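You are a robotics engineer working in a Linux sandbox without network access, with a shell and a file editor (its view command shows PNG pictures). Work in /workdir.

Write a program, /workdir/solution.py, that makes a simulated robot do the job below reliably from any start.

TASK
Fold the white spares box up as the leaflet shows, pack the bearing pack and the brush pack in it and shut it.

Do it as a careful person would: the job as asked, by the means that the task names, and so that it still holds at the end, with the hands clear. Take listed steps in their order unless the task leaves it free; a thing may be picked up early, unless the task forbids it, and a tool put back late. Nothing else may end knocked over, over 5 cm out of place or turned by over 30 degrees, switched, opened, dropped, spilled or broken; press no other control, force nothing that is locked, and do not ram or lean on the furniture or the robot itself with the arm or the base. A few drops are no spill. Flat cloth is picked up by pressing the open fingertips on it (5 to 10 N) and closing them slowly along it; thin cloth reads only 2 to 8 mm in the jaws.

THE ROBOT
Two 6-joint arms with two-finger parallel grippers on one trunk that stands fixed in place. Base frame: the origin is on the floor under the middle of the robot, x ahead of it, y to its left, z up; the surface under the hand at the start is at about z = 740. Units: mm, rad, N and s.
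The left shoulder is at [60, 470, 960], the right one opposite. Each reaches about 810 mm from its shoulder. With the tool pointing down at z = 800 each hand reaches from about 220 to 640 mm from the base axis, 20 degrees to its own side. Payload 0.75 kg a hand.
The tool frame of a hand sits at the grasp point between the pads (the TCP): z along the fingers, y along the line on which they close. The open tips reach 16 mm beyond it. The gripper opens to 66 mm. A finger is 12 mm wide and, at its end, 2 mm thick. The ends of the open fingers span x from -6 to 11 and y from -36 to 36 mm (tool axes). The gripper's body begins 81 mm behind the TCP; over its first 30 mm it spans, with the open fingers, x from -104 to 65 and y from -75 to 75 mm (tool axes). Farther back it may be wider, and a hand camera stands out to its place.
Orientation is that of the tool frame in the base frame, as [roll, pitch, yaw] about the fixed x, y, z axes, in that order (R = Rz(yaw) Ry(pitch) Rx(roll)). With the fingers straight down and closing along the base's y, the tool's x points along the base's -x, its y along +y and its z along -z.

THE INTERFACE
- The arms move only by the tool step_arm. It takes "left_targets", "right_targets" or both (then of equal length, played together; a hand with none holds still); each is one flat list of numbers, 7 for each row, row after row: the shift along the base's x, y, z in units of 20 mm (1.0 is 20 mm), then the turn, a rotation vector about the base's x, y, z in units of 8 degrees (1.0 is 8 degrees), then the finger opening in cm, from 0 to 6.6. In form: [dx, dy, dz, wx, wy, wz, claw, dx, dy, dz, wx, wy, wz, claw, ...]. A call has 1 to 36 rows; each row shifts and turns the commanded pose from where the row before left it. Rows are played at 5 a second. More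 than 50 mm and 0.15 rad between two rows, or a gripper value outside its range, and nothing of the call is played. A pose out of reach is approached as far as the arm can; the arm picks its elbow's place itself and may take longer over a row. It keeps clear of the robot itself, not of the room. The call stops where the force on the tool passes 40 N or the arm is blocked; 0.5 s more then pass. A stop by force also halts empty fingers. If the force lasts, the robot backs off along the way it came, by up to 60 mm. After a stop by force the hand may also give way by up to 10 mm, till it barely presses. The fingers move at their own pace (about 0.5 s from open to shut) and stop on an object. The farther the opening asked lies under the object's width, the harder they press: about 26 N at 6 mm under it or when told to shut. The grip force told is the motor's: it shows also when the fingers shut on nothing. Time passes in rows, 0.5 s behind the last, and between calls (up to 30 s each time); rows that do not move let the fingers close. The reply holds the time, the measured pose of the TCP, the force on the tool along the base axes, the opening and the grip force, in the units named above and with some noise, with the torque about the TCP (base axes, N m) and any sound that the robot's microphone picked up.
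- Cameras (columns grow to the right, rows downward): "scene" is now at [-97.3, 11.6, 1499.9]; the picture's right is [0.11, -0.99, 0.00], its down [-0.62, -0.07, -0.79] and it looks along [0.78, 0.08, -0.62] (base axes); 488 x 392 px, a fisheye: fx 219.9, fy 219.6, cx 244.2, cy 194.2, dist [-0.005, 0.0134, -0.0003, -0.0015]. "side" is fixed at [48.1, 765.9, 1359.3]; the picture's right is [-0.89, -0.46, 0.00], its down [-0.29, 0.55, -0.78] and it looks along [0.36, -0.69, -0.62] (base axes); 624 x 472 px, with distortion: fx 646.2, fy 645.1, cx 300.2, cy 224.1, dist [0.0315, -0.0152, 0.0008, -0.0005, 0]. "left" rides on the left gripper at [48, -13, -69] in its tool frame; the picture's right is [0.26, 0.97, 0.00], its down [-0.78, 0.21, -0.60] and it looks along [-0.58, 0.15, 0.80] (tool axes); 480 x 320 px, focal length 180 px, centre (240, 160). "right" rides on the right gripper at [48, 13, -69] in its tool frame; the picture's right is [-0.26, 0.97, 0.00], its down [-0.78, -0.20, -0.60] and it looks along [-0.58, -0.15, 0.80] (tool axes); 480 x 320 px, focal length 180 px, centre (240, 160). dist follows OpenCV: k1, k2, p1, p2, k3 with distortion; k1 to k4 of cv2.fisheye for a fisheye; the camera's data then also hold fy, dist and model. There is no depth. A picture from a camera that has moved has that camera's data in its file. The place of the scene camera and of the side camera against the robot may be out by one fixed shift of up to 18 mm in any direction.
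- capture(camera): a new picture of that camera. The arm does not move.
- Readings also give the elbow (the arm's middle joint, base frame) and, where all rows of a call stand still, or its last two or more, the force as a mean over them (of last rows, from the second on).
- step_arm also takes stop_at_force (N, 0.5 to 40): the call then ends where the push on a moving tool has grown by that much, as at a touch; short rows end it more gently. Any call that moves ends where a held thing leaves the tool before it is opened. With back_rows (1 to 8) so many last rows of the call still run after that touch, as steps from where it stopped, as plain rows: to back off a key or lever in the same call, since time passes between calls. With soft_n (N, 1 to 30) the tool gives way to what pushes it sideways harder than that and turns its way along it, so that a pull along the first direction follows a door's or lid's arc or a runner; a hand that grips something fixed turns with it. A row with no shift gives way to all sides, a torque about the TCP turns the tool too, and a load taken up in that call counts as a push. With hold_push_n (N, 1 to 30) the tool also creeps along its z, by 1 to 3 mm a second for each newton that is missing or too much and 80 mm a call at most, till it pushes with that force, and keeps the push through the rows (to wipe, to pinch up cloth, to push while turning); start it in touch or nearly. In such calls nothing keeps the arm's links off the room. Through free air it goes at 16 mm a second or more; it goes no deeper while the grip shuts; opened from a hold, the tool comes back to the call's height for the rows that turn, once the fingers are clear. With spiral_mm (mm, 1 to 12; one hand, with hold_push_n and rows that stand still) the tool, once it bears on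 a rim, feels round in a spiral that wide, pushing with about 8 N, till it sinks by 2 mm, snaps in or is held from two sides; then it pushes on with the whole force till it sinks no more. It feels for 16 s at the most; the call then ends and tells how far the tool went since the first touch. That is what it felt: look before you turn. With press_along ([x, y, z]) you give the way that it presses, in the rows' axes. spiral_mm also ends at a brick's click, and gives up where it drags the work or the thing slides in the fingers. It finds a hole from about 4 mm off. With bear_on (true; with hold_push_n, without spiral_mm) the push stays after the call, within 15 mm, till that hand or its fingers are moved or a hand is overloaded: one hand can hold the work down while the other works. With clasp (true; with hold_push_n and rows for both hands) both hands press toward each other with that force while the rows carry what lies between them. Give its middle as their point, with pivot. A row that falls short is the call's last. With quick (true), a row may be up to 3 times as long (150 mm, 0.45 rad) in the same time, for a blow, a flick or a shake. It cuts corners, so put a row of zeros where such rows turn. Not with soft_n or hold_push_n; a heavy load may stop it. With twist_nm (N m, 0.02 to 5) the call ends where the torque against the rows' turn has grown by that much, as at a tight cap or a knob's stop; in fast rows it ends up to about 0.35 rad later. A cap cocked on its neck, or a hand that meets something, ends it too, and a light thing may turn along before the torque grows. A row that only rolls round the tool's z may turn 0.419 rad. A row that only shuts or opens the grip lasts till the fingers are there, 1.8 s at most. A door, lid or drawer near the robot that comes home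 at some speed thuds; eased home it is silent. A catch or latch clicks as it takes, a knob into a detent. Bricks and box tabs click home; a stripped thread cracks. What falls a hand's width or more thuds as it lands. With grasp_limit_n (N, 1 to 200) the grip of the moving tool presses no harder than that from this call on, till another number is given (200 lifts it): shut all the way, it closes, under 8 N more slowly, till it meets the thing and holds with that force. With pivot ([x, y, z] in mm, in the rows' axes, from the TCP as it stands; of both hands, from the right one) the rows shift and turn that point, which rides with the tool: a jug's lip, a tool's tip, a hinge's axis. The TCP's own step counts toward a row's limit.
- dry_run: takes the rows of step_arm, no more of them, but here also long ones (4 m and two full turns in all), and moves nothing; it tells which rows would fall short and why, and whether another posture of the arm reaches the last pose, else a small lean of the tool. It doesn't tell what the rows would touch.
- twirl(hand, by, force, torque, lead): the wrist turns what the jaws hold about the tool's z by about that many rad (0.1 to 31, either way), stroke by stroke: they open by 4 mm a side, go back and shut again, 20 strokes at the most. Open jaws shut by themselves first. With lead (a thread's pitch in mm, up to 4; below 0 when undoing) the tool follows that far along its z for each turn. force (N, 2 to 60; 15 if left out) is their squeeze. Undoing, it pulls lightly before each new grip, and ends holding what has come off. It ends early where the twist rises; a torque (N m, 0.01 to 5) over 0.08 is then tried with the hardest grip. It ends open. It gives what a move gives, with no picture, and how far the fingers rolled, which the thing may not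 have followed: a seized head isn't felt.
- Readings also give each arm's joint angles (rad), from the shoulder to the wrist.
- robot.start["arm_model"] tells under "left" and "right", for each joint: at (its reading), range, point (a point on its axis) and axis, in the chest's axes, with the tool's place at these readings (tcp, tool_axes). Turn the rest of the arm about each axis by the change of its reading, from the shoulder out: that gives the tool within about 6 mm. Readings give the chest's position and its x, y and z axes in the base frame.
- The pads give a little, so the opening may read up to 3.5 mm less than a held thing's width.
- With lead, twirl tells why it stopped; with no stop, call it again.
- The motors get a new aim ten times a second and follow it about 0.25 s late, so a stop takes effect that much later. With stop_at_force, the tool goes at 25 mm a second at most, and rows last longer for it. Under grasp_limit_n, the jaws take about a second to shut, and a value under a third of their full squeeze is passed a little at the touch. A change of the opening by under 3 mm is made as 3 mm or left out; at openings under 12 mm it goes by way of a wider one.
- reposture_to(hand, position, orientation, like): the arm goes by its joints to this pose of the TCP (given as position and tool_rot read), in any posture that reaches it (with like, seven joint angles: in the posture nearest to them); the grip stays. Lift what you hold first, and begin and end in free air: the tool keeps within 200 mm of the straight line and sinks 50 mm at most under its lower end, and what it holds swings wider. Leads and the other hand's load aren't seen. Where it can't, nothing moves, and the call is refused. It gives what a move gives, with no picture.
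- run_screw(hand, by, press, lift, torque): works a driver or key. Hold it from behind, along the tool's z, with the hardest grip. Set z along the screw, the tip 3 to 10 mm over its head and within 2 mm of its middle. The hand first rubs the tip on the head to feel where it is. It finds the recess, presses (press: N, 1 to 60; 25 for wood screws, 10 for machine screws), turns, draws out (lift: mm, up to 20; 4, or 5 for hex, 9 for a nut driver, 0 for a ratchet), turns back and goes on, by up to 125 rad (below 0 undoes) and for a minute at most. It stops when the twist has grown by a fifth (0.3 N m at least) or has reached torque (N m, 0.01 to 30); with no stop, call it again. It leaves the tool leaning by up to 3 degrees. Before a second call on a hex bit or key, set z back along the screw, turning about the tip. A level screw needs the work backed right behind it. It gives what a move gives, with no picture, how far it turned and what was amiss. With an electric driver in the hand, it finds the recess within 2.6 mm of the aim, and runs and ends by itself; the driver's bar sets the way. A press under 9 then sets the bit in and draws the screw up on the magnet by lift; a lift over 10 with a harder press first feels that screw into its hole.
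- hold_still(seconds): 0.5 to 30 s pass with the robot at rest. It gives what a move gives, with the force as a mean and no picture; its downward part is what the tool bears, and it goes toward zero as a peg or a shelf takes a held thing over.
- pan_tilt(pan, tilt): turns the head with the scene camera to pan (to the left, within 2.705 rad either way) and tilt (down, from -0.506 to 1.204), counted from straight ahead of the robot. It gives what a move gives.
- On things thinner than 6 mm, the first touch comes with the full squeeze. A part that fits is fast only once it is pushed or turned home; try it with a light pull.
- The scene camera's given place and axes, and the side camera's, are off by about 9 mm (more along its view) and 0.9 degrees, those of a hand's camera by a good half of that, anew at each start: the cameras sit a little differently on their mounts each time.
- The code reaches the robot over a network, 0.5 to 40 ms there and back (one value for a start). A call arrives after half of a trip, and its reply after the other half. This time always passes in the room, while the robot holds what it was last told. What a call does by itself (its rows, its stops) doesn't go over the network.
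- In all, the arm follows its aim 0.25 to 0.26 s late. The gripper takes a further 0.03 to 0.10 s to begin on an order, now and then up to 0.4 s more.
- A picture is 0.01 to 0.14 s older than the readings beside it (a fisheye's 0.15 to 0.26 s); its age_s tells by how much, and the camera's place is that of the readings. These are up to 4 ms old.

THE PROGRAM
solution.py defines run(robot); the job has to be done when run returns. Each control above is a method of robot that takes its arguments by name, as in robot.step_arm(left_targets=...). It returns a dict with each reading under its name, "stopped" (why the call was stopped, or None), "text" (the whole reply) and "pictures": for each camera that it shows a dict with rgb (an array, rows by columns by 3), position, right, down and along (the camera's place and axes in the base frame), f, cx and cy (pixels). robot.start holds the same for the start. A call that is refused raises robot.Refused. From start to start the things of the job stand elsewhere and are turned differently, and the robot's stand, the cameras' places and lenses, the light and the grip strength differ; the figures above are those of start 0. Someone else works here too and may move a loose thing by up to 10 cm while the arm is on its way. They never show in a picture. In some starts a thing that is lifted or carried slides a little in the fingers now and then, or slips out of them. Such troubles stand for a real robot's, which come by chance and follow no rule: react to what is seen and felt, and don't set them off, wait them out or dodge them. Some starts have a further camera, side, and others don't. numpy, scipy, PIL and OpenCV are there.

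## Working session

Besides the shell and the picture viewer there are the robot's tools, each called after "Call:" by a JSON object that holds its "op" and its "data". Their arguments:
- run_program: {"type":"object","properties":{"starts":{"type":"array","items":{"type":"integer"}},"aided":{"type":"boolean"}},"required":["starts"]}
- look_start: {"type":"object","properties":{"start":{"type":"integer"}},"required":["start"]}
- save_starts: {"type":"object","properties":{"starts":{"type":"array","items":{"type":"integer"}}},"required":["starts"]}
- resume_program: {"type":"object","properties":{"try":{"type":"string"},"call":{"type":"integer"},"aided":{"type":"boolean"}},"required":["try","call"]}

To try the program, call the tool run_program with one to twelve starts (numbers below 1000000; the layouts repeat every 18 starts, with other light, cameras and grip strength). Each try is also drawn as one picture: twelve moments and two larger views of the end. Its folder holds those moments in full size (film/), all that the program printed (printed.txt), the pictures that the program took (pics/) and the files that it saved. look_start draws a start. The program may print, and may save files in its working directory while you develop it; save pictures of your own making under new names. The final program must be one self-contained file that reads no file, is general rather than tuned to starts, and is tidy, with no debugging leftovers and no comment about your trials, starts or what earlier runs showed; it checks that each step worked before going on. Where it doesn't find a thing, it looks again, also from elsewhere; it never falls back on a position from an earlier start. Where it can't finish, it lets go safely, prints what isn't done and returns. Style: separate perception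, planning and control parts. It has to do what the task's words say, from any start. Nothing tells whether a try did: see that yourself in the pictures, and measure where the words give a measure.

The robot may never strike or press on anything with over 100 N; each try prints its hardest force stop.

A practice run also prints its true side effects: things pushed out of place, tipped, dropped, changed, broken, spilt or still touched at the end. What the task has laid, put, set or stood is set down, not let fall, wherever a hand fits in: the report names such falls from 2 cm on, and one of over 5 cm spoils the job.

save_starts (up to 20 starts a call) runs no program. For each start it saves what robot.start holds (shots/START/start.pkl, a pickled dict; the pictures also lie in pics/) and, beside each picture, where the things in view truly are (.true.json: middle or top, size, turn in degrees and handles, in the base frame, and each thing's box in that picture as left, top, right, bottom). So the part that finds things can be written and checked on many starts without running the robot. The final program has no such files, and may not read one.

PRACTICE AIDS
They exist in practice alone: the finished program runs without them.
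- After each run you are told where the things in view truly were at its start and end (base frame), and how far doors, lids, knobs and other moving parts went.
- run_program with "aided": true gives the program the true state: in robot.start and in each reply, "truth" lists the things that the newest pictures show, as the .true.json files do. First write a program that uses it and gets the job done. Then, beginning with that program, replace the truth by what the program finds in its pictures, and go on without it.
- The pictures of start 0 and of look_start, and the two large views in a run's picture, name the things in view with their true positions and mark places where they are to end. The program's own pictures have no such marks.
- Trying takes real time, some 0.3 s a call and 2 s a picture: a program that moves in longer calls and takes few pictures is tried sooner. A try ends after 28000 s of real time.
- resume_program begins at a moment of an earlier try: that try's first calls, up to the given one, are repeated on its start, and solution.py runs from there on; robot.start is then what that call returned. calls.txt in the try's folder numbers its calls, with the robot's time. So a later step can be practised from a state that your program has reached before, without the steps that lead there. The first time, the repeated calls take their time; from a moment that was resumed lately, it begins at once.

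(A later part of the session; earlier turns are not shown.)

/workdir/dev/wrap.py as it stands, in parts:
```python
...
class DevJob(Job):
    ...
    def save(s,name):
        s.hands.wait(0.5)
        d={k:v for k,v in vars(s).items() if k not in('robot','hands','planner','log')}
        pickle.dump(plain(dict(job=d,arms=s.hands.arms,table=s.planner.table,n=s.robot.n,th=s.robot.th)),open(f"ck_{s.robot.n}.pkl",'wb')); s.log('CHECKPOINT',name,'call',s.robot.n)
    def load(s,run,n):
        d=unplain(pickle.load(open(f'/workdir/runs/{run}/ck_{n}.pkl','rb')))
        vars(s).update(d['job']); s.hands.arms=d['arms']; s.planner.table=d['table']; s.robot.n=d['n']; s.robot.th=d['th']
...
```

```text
truly, at the start (base frame, mm): white spares box middle [424.0, 135.0, 741.0], turned 27.0 degrees; bearing pack middle [322.0, -236.0, 748.0], turned -19.0 degrees; white spares box inside top [423.0, 137.0, 743.0], turned 27.0 degrees; brush pack middle [319.0, -84.0, 748.0], turned -12.0 degrees; white spares box back wall middle [375.0, 233.0, 741.0], turned to -0.0 degrees (shut 90.0, open 0.0); white spares box left back ear middle [279.0, 182.0, 741.0], turned to 0.0 degrees (shut 90.0, open 0.0); white spares box left front ear middle [375.0, -10.0, 741.0], turned to -0.0 degrees (shut 90.0, open 0.0); white spares box lid middle [329.0, 326.0, 741.0], turned to 0.0 degrees (shut 90.0, open 0.0); white spares box right back ear middle [473.0, 280.0, 741.0], turned to 0.0 degrees (shut 90.0, open 0.0); white spares box left side middle [327.0, 86.0, 741.0], turned to -0.0 degrees (shut 90.0, open 0.0); white spares box left lid wing middle [239.0, 285.0, 741.0], turned to 0.0 degrees (shut 90.0, open 0.0); white spares box right side middle [522.0, 184.0, 741.0], turned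 to -0.0 degrees (shut 90.0, open 0.0); white spares box right lid wing middle [415.0, 373.0, 741.0], turned to 0.0 degrees (shut 90.0, open 0.0); white spares box inner wall middle [501.0, -17.0, 741.0], turned to -0.0 degrees (shut 90.0, open 0.0); white spares box wall top middle [487.0, 10.0, 741.0], turned to -0.0 degrees (shut 90.0, open 0.0); white spares box front wall middle [473.0, 37.0, 741.0], turned to -0.0 degrees (shut 90.0, open 0.0)
truly, at the end (base frame, mm): white spares box middle [391.0, -13.0, 741.0], turned 1.0 degrees; bearing pack middle [393.0, -36.0, 751.0], turned 1.0 degrees; white spares box inside top [391.0, -12.0, 743.0], turned 1.0 degrees; brush pack middle [394.0, 26.0, 751.0], turned 1.0 degrees; white spares box wall top middle [392.0, -92.0, 797.0], turned to 83.9 degrees (shut 90.0, open 0.0); white spares box left front ear middle [340.0, -92.0, 769.0], turned to 89.6 degrees (shut 90.0, open 0.0); white spares box front wall middle [392.0, -95.0, 769.0], turned to 89.5 degrees (shut 90.0, open 0.0); white spares box inner wall middle [392.0, -88.0, 770.0], turned to 95.3 degrees (shut 90.0, open 0.0); white spares box lid flap middle [392.0, -83.0, 769.0], turned to 85.8 degrees (shut 90.0, open 0.0); white spares box left back ear middle [338.0, 65.0, 769.0], turned to 89.5 degrees (shut 90.0, open 0.0); white spares box back wall middle [390.0, 69.0, 769.0], turned to 87.8 degrees (shut 90.0, open 0.0); white spares box right front ear middle [444.0, -91.0, 769.0], turned to 89.6 degrees (shut 90.0, open 0.0); white spares box right back ear middle [443.0, 66.0, 769.0], turned to 89.5 degrees (shut 90.0, open 0.0); white spares box left side middle [309.0, -14.0, 769.0], turned to 89.6 degrees (shut 90.0, open 0.0)
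truly, parts that move: white spares box back wall turns from 90 (shut) to 0 (open) degrees: -0 at the start, -2.1 to 90.5 on the way, 87.8 at the end; white spares box left back ear turns from 90 (shut) to 0 (open) degrees: 0 at the start, -19.9 to 149.6 on the way, 89.5 at the end; white spares box left front ear turns from 90 (shut) to 0 (open) degrees: -0 at the start, -20 to 150 on the way, 89.6 at the end; white spares box lid turns from 90 (shut) to 0 (open) degrees: 0 at the start, -0.9 to 94 on the way, 94 at the end; white spares box right back ear turns from 90 (shut) to 0 (open) degrees: 0 at the start, -23.2 to 153.4 on the way, 89.5 at the end; white spares box left side turns from 90 (shut) to 0 (open) degrees: -0 at the start, -0 to 143.6 on the way, 89.6 at the end; white spares box left lid wing turns from 90 (shut) to 0 (open) degrees: 0 at the start, 0 to 165 on the way, 96 at the end; white spares box right side turns from 90 (shut) to 0 (open) degrees: -0 at the start, -0 to 144.7 on the way, 89.6 at the end
The box is folded, packed and shut.

start 247: the program ran to its end; ended at 1430 s after 649 calls; force stops 0; side effects: none; picture: runs/083_start247/film.png
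truly, at the start (base frame, mm): white spares box middle [391.0, 78.0, 741.0], turned -28.0 degrees; bearing pack middle [336.0, -176.0, 748.0], turned 31.0 degrees; white spares box inside top [392.0, 79.0, 743.0], turned -28.0 degrees; brush pack middle [547.0, -171.0, 748.0], turned 20.0 degrees; white spares box left side middle [295.0, 130.0, 741.0], turned to -0.0 degrees (shut 90.0, open 0.0); white spares box left back ear middle [346.0, 224.0, 741.0], turned to 0.0 degrees (shut 90.0, open 0.0); white spares box back wall middle [443.0, 174.0, 741.0], turned to 0.0 degrees (shut 90.0, open 0.0); white spares box left front ear middle [244.0, 35.0, 742.0], turned to -0.0 degrees (shut 90.0, open 0.0); white spares box front wall middle [339.0, -18.0, 742.0], turned to 0.0 degrees (shut 90.0, open 0.0); white spares box wall top middle [325.0, -46.0, 742.0], turned to 0.0 degrees (shut 90.0, open 0.0); white spares box right side middle [487.0, 26.0, 741.0], turned to 0.0 degrees (shut 90.0, open 0.0); white spares box inner wall middle [310.0, -72.0, 742.0], turned to 0.0 degrees (shut 90.0, open 0.0); white spares box right front ear middle [436.0, -69.0, 742.0], turned to 0.0 degrees (shut 90.0, open 0.0); white spares box right back ear middle [538.0, 121.0, 741.0], turned to 0.0 degrees (shut 90.0, open 0.0); white spares box left lid wing middle [408.0, 315.0, 741.0], turned to 0.0 degrees (shut 90.0, open 0.0); white spares box lid middle [492.0, 266.0, 741.0], turned to 0.0 degrees (shut 90.0, open 0.0)
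truly, at the end (base frame, mm): white spares box middle [390.0, -35.0, 741.0], turned -1.0 degrees; bearing pack middle [390.0, -57.0, 751.0], turned 1.0 degrees; white spares box inside top [390.0, -33.0, 743.0], turned -1.0 degrees; brush pack middle [384.0, 1.0, 751.0], turned -1.0 degrees; white spares box wall top middle [388.0, -113.0, 797.0], turned to 83.8 degrees (shut 90.0, open 0.0); white spares box left front ear middle [336.0, -112.0, 769.0], turned to 89.6 degrees (shut 90.0, open 0.0); white spares box front wall middle [388.0, -117.0, 769.0], turned to 89.5 degrees (shut 90.0, open 0.0); white spares box inner wall middle [388.0, -110.0, 770.0], turned to 95.4 degrees (shut 90.0, open 0.0); white spares box lid flap middle [388.0, -105.0, 767.0], turned to 85.2 degrees (shut 90.0, open 0.0); white spares box right front ear middle [440.0, -114.0, 769.0], turned to 89.6 degrees (shut 90.0, open 0.0); white spares box left back ear middle [339.0, 45.0, 769.0], turned to 89.6 degrees (shut 90.0, open 0.0); white spares box back wall middle [391.0, 48.0, 769.0], turned to 87.9 degrees (shut 90.0, open 0.0); white spares box left side middle [308.0, -33.0, 769.0], turned to 89.7 degrees (shut 90.0, open 0.0); white spares box lid middle [390.0, -28.0, 793.0], turned to 94.6 degrees (shut 90.0, open 0.0); white spares box left lid wing middle [314.0, -29.0, 772.0], turned to 92.2 degrees (shut 90.0, open 0.0); white spares box right back ear middle [444.0, 42.0, 769.0], turned to 89.8 degrees (shut 90.0, open 0.0)
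truly, parts that move: white spares box left side turns from 90 (shut) to 0 (open) degrees: -0 at the start, -0 to 144.8 on the way, 89.7 at the end; white spares box left back ear turns from 90 (shut) to 0 (open) degrees: 0 at the start, -23.6 to 151.7 on the way, 89.6 at the end; white spares box back wall turns from 90 (shut) to 0 (open) degrees: 0 at the start, -1.6 to 90.5 on the way, 87.9 at the end; white spares box left front ear turns from 90 (shut) to 0 (open) degrees: -0 at the start, -23.6 to 149.6 on the way, 89.6 at the end; white spares box front wall turns from 90 (shut) to 0 (open) degrees: 0 at the start, -0.2 to 90.5 on the way, 89.5 at the end; white spares box wall top turns from 90 (shut) to 0 (open) degrees: 0 at the start, -0.1 to 85.4 on the way, 83.8 at the end; white spares box right side turns from 90 (shut) to 0 (open) degrees: 0 at the start, -0.2 to 144.9 on the way, 89.7 at the end; white spares box inner wall turns from 90 (shut) to 0 (open) degrees: 0 at the start, 0 to 131.6 on the way, 95.4 at the end
The box is folded, packed and shut.

start 248: the program ran to its end; ended at 1328 s after 604 calls; force stops 0; side effects: none; picture: runs/083_start248/film.png
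truly, at the start (base frame, mm): white spares box middle [452.0, 123.0, 741.0], turned -4.0 degrees; bearing pack middle [291.0, -177.0, 748.0], turned -34.0 degrees; white spares box inside top [452.0, 124.0, 743.0], turned -4.0 degrees; brush pack middle [464.0, -177.0, 748.0], turned -28.0 degrees; white spares box left side middle [343.0, 130.0, 741.0], turned to -0.0 degrees (shut 90.0, open 0.0); white spares box inner wall middle [441.0, -48.0, 741.0], turned to -0.0 degrees (shut 90.0, open 0.0); white spares box left front ear middle [337.0, 22.0, 741.0], turned to -0.0 degrees (shut 90.0, open 0.0); white spares box left back ear middle [350.0, 237.0, 741.0], turned to 0.0 degrees (shut 90.0, open 0.0); white spares box wall top middle [443.0, -17.0, 741.0], turned to -0.0 degrees (shut 90.0, open 0.0); white spares box front wall middle [445.0, 14.0, 741.0], turned to -0.0 degrees (shut 90.0, open 0.0); white spares box back wall middle [459.0, 232.0, 741.0], turned to -0.0 degrees (shut 90.0, open 0.0); white spares box left lid wing middle [368.0, 345.0, 741.0], turned to 0.0 degrees (shut 90.0, open 0.0); white spares box lid middle [466.0, 335.0, 741.0], turned to 0.0 degrees (shut 90.0, open 0.0); white spares box right front ear middle [554.0, 8.0, 741.0], turned to -0.0 degrees (shut 90.0, open 0.0); white spares box right side middle [561.0, 116.0, 741.0], turned to -0.0 degrees (shut 90.0, open 0.0); white spares box right back ear middle [568.0, 223.0, 741.0], turned to 0.0 degrees (shut 90.0, open 0.0)
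truly, at the end (base frame, mm): white spares box middle [383.0, -31.0, 741.0], turned 1.0 degrees; bearing pack middle [385.0, -52.0, 751.0], turned 2.0 degrees; white spares box inside top [383.0, -29.0, 743.0], turned 1.0 degrees; brush pack middle [382.0, 5.0, 751.0], turned 2.0 degrees; white spares box wall top middle [384.0, -109.0, 797.0], turned to 86.0 degrees (shut 90.0, open 0.0); white spares box left front ear middle [332.0, -110.0, 769.0], turned to 89.6 degrees (shut 90.0, open 0.0); white spares box front wall middle [384.0, -113.0, 769.0], turned to 89.5 degrees (shut 90.0, open 0.0); white spares box inner wall middle [384.0, -106.0, 770.0], turned to 93.3 degrees (shut 90.0, open 0.0); white spares box lid flap middle [384.0, -101.0, 767.0], turned to 85.2 degrees (shut 90.0, open 0.0); white spares box right front ear middle [436.0, -109.0, 769.0], turned to 89.6 degrees (shut 90.0, open 0.0); white spares box left back ear middle [330.0, 47.0, 769.0], turned to 89.5 degrees (shut 90.0, open 0.0); white spares box back wall middle [382.0, 52.0, 769.0], turned to 87.9 degrees (shut 90.0, open 0.0); white spares box left side middle [302.0, -32.0, 769.0], turned to 90.3 degrees (shut 90.0, open 0.0); white spares box left lid wing middle [307.0, -27.0, 772.0], turned to 92.0 degrees (shut 90.0, open 0.0); white spares box lid middle [383.0, -24.0, 793.0], turned to 94.6 degrees (shut 90.0, open 0.0); white spares box right back ear middle [435.0, 48.0, 769.0], turned to 89.6 degrees (shut 90.0, open 0.0)
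truly, parts that move: white spares box left side turns from 90 (shut) to 0 (open) degrees: -0 at the start, -0 to 144.6 on the way, 90.3 at the end; white spares box inner wall turns from 90 (shut) to 0 (open) degrees: -0 at the start, -0 to 130.5 on the way, 93.3 at the end; white spares box left front ear turns from 90 (shut) to 0 (open) degrees: -0 at the start, -23.2 to 149.6 on the way, 89.6 at the end; white spares box left back ear turns from 90 (shut) to 0 (open) degrees: 0 at the start, -23.2 to 153.6 on the way, 89.5 at the end; white spares box wall top turns from 90 (shut) to 0 (open) degrees: -0 at the start, -0 to 87.6 on the way, 86 at the end; white spares box front wall turns from 90 (shut) to 0 (open) degrees: -0 at the start, -0.2 to 90.5 on the way, 89.5 at the end; white spares box back wall turns from 90 (shut) to 0 (open) degrees: -0 at the start, -1.8 to 90.5 on the way, 87.9 at the end; white spares box left lid wing turns from 90 (shut) to 0 (open) degrees: 0 at the start, 0 to 154.9 on the way, 92 at the end
The box is folded, packed and shut.

start 249: the program ran to its end; ended at 1349 s after 640 calls; force stops 0; side effects: none; picture: runs/083_start249/film.png
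truly, at the start (base frame, mm): white spares box middle [443.0, 40.0, 741.0], turned -16.0 degrees; bearing pack middle [360.0, -247.0, 748.0], turned -7.0 degrees; white spares box inside top [443.0, 42.0, 743.0], turned -16.0 degrees; brush pack middle [476.0, -201.0, 748.0], turned 30.0 degrees; white spares box left side middle [338.0, 71.0, 741.0], turned to -0.0 degrees (shut 90.0, open 0.0); white spares box left front ear middle [308.0, -33.0, 741.0], turned to -0.0 degrees (shut 90.0, open 0.0); white spares box left back ear middle [368.0, 174.0, 741.0], turned to 0.0 degrees (shut 90.0, open 0.0); white spares box inner wall middle [395.0, -124.0, 741.0], turned to -0.0 degrees (shut 90.0, open 0.0); white spares box wall top middle [404.0, -94.0, 741.0], turned to -0.0 degrees (shut 90.0, open 0.0); white spares box front wall middle [412.0, -65.0, 741.0], turned to -0.0 degrees (shut 90.0, open 0.0); white spares box back wall middle [473.0, 145.0, 741.0], turned to -0.0 degrees (shut 90.0, open 0.0); white spares box right side middle [548.0, 10.0, 741.0], turned to -0.0 degrees (shut 90.0, open 0.0); white spares box right front ear middle [518.0, -93.0, 741.0], turned to -0.0 degrees (shut 90.0, open 0.0); white spares box left lid wing middle [409.0, 276.0, 741.0], turned to 0.0 degrees (shut 90.0, open 0.0); white spares box right back ear middle [577.0, 113.0, 741.0], turned to 0.0 degrees (shut 90.0, open 0.0); white spares box lid middle [502.0, 245.0, 741.0], turned to 0.0 degrees (shut 90.0, open 0.0)
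truly, at the end (base frame, mm): white spares box middle [387.0, -31.0, 741.0], turned 0.0 degrees; bearing pack middle [390.0, -51.0, 751.0], turned 2.0 degrees; white spares box inside top [387.0, -29.0, 743.0], turned 0.0 degrees; brush pack middle [384.0, 7.0, 751.0], turned 1.0 degrees; white spares box wall top middle [388.0, -109.0, 797.0], turned to 90.4 degrees (shut 90.0, open 0.0); white spares box left front ear middle [336.0, -109.0, 769.0], turned to 89.6 degrees (shut 90.0, open 0.0); white spares box front wall middle [388.0, -112.0, 769.0], turned to 89.5 degrees (shut 90.0, open 0.0); white spares box inner wall middle [388.0, -105.0, 769.0], turned to 88.8 degrees (shut 90.0, open 0.0); white spares box lid flap middle [388.0, -101.0, 768.0], turned to 85.8 degrees (shut 90.0, open 0.0); white spares box right front ear middle [440.0, -108.0, 769.0], turned to 89.6 degrees (shut 90.0, open 0.0); white spares box left back ear middle [334.0, 47.0, 769.0], turned to 89.6 degrees (shut 90.0, open 0.0); white spares box back wall middle [387.0, 52.0, 769.0], turned to 87.8 degrees (shut 90.0, open 0.0); white spares box left side middle [306.0, -31.0, 769.0], turned to 89.7 degrees (shut 90.0, open 0.0); white spares box left lid wing middle [311.0, -27.0, 773.0], turned to 92.1 degrees (shut 90.0, open 0.0); white spares box lid middle [387.0, -23.0, 794.0], turned to 94.0 degrees (shut 90.0, open 0.0); white spares box right back ear middle [439.0, 48.0, 769.0], turned to 89.5 degrees (shut 90.0, open 0.0)
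truly, parts that move: white spares box left side turns from 90 (shut) to 0 (open) degrees: -0 at the start, -0 to 143 on the way, 89.7 at the end; white spares box left front ear turns from 90 (shut) to 0 (open) degrees: -0 at the start, -18.1 to 149.3 on the way, 89.6 at the end; white spares box left back ear turns from 90 (shut) to 0 (open) degrees: 0 at the start, -18 to 151.3 on the way, 89.6 at the end; white spares box inner wall turns from 90 (shut) to 0 (open) degrees: -0 at the start, -0 to 124.1 on the way, 88.8 at the end; white spares box wall top turns from 90 (shut) to 0 (open) degrees: -0 at the start, -0.1 to 92.2 on the way, 90.4 at the end; white spares box front wall turns from 90 (shut) to 0 (open) degrees: -0 at the start, -0.2 to 90.5 on the way, 89.5 at the end; white spares box back wall turns from 90 (shut) to 0 (open) degrees: -0 at the start, -1.9 to 90.5 on the way, 87.8 at the end; white spares box right side turns from 90 (shut) to 0 (open) degrees: -0 at the start, -0 to 140.2 on the way, 89.7 at the end
The box is folded, packed and shut.
```

```bash
cd /workdir && ls runs/082_start228/pics | tail -4; python - <<'E'
import glob, json, os
import numpy as np
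from PIL import Image, ImageDraw
dirs=sorted(glob.glob('runs/082_start*')+glob.glob('runs/083_start*'))
W,H=300,200
im=Image.new('RGB',(W*6,H*4))
for i,d in enumerate(dirs):
    fs=[f for f in sorted(glob.glob(d+'/pics/*.png')) if 'left' in f or 'right' in f][-7:]
    best=None
    for f in fs:
        j=f[:-4]+'.json'
        if os.path.exists(j):
            c=json.load(open(j)); x=c['position'][0]
            if best is None or x>best[0]: best=(x,f,c['position'])
    p=Image.open(best[1]).convert('RGB').crop((120,0,390,180)).resize((W,H))
    ImageDraw.Draw(p).text((3,3),d[-3:]+' x=%d'%best[0],fill=(255,0,0))
    im.paste(p,((i%6)*W,(i//6)*H))
im.save('tmp/far24.png')
E
```

```text
679_right.json
679_right.png
682_left.json
682_left.png
```

View /workdir/tmp/far24.png

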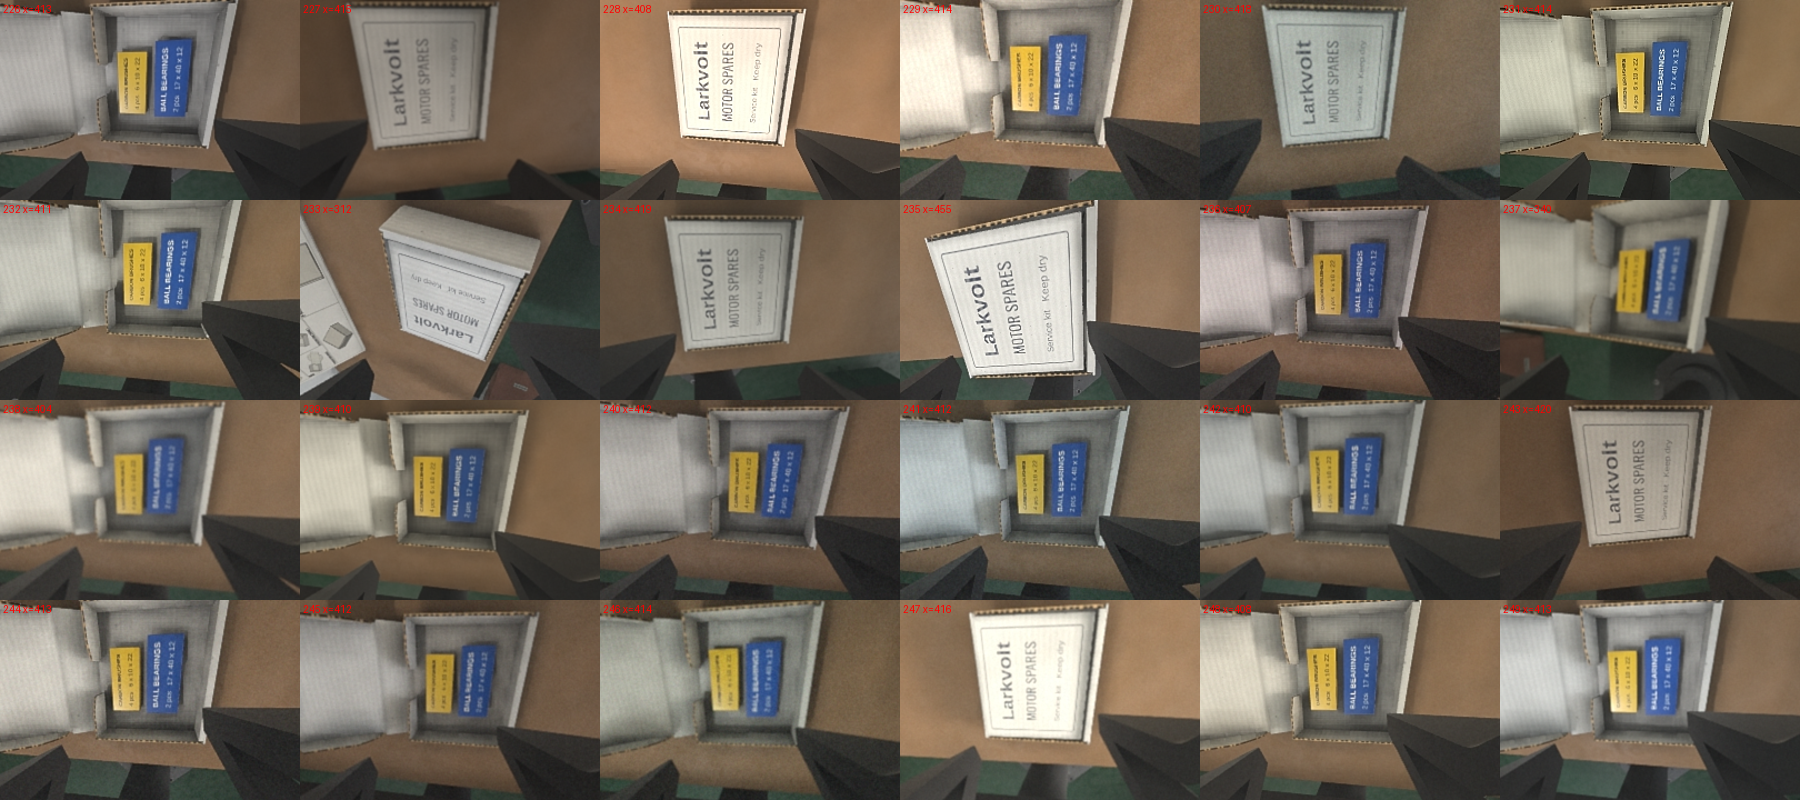

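```bash
cd /workdir && python - <<'E'
import glob, json, os
import numpy as np, cv2
from PIL import Image, ImageDraw
dirs=sorted(glob.glob('runs/082_start*')+glob.glob('runs/083_start*'))
W,H=300,200
im=Image.new('RGB',(W*6,H*4))
for i,d in enumerate(dirs):
    fs=[f for f in sorted(glob.glob(d+'/pics/*.png'),key=lambda s:int(os.path.basename(s).split('_')[0])) if 'left' in f or 'right' in f]
    after=[]
    for f in fs[::-1]:
        a=cv2.cvtColor(cv2.imread(f),cv2.COLOR_BGR2HSV)[:200,120:390]
        if ((a[...,0]>20)&(a[...,0]<32)&(a[...,1]>170)&(a[...,2]>120)).sum()>150: break
        after.append(f)
    best=max(after,key=lambda f:json.load(open(f[:-4]+'.json'))['position'][0])
    x=json.load(open(best[:-4]+'.json'))['position'][0]
    p=Image.open(best).convert('RGB').crop((120,0,390,180)).resize((W,H))
    ImageDraw.Draw(p).text((3,3),d[-3:]+' x=%d n=%d'%(x,len(after)),fill=(255,0,0))
    im.paste(p,((i%6)*W,(i//6)*H))
im.save('tmp/far24b.png')
E
```

```text
(no output)
```

View /workdir/tmp/far24b.png

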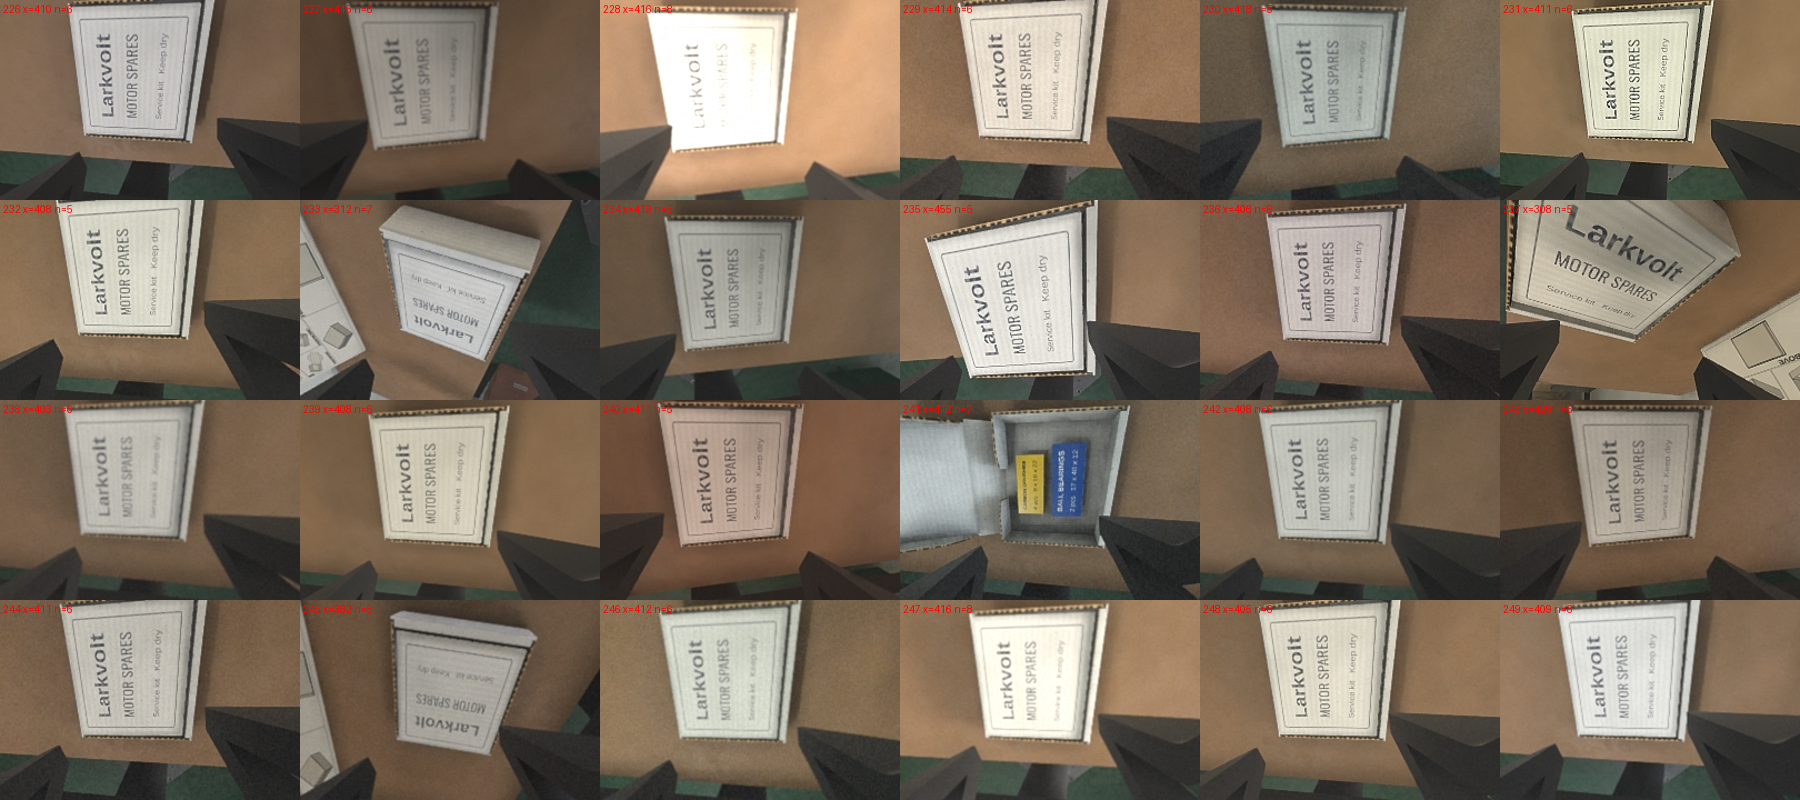

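```bash
cd /workdir && python - <<'E'
import glob, os
from PIL import Image, ImageDraw
def pics(d): return sorted(glob.glob(d+'/pics/*.png'),key=lambda s:int(os.path.basename(s).split('_')[0]))
fs=[f for f in pics('runs/083_start241') if 'scene' not in f][-6:]
W,H=270,180
im=Image.new('RGB',(W*6,H))
for i,f in enumerate(fs): im.paste(Image.open(f).convert('RGB').resize((W,H)),(i*W,0))
im.save('tmp/e241.png')
for d in ('runs/082_start231','runs/082_start235'):
    fs=[f for f in pics(d) if 'scene' in f]
    print(d,len(fs))
    W,H=180,110
    cols=10; rows=(len(fs)+cols-1)//cols
    im=Image.new('RGB',(W*cols,H*rows))
    for i,f in enumerate(fs):
        p=Image.open(f).convert('RGB').crop((130,130,400,295)).resize((W,H))
        ImageDraw.Draw(p).text((2,2),os.path.basename(f)[:3],fill=(255,0,0))
        im.paste(p,((i%cols)*W,(i//cols)*H))
    im.save('tmp/s%s.png'%d[-3:])
E
```

```text
runs/082_start231 30
runs/082_start235 28
```

View /workdir/tmp/e241.png

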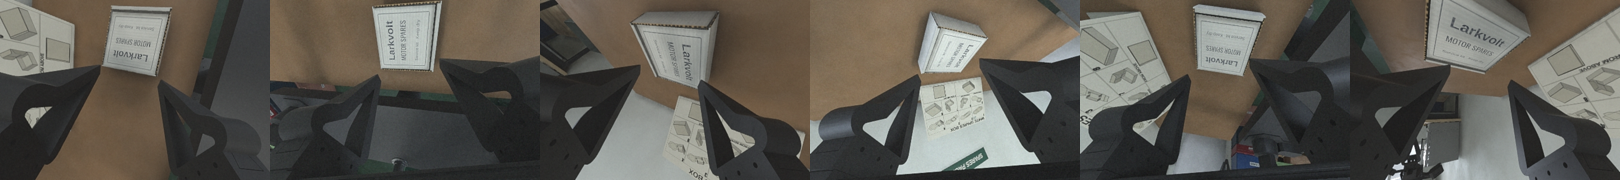

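View /workdir/tmp/s235.png

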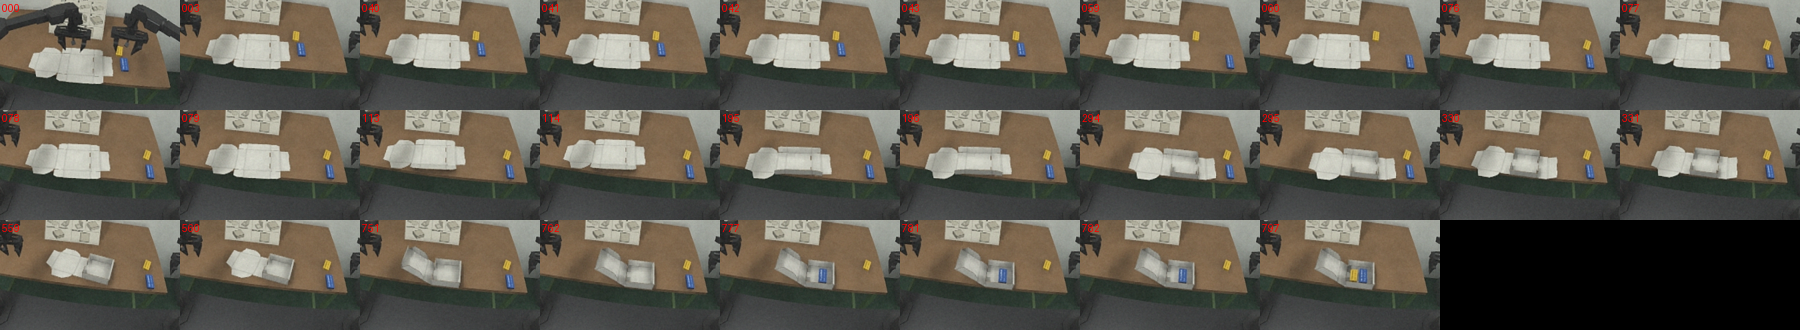

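View /workdir/tmp/s231.png

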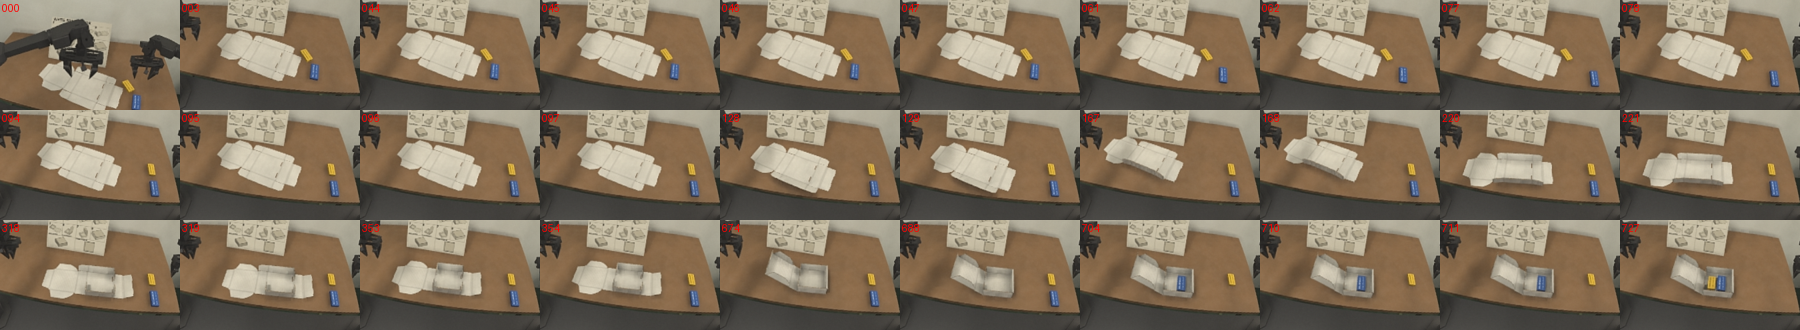

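```bash
cd /workdir && cmp solution.py runs/083_start249/solution.py && cmp solution.py runs/082_start226/solution.py && echo same; grep -nE "open\(|np\.load|pickle|imread|imwrite|truth|TODO|DEBUG|debug|\.save\(" solution.py; grep -nE "^(import|from) " solution.py; grep -n "print(" solution.py; grep -niE "#.*(trial|start [0-9]|earlier run|runs? show)" solution.py; sed -n 1,20p solution.py
```

```text
same
7:import contextlib
8:import copy
9:import itertools
11:import cv2
12:import numpy as np
13:from scipy.ndimage import map_coordinates
14:from scipy.optimize import least_squares
15:from scipy.spatial.transform import Rotation
2016:                print(f"Not done: {', '.join(name for name, _ in stages[index:])} ({failure}).")
2019:        print("The box is folded, packed and shut.")
"""Folds the white spares box, packs the bearing pack and the brush pack in it and shuts it.

Units are mm, rad and N; names that end in _deg and the box's fold angles are in degrees.
The box frame has its origin on the table under the middle of the box's floor, with x toward
the box's right side, y toward its lid and z up.
"""
import contextlib
import copy
import itertools

import cv2
import numpy as np
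from scipy.ndimage import map_coordinates
from scipy.optimize import least_squares
from scipy.spatial.transform import Rotation

SIDES = ("left", "right")
X, Y, Z = np.eye(3)
```

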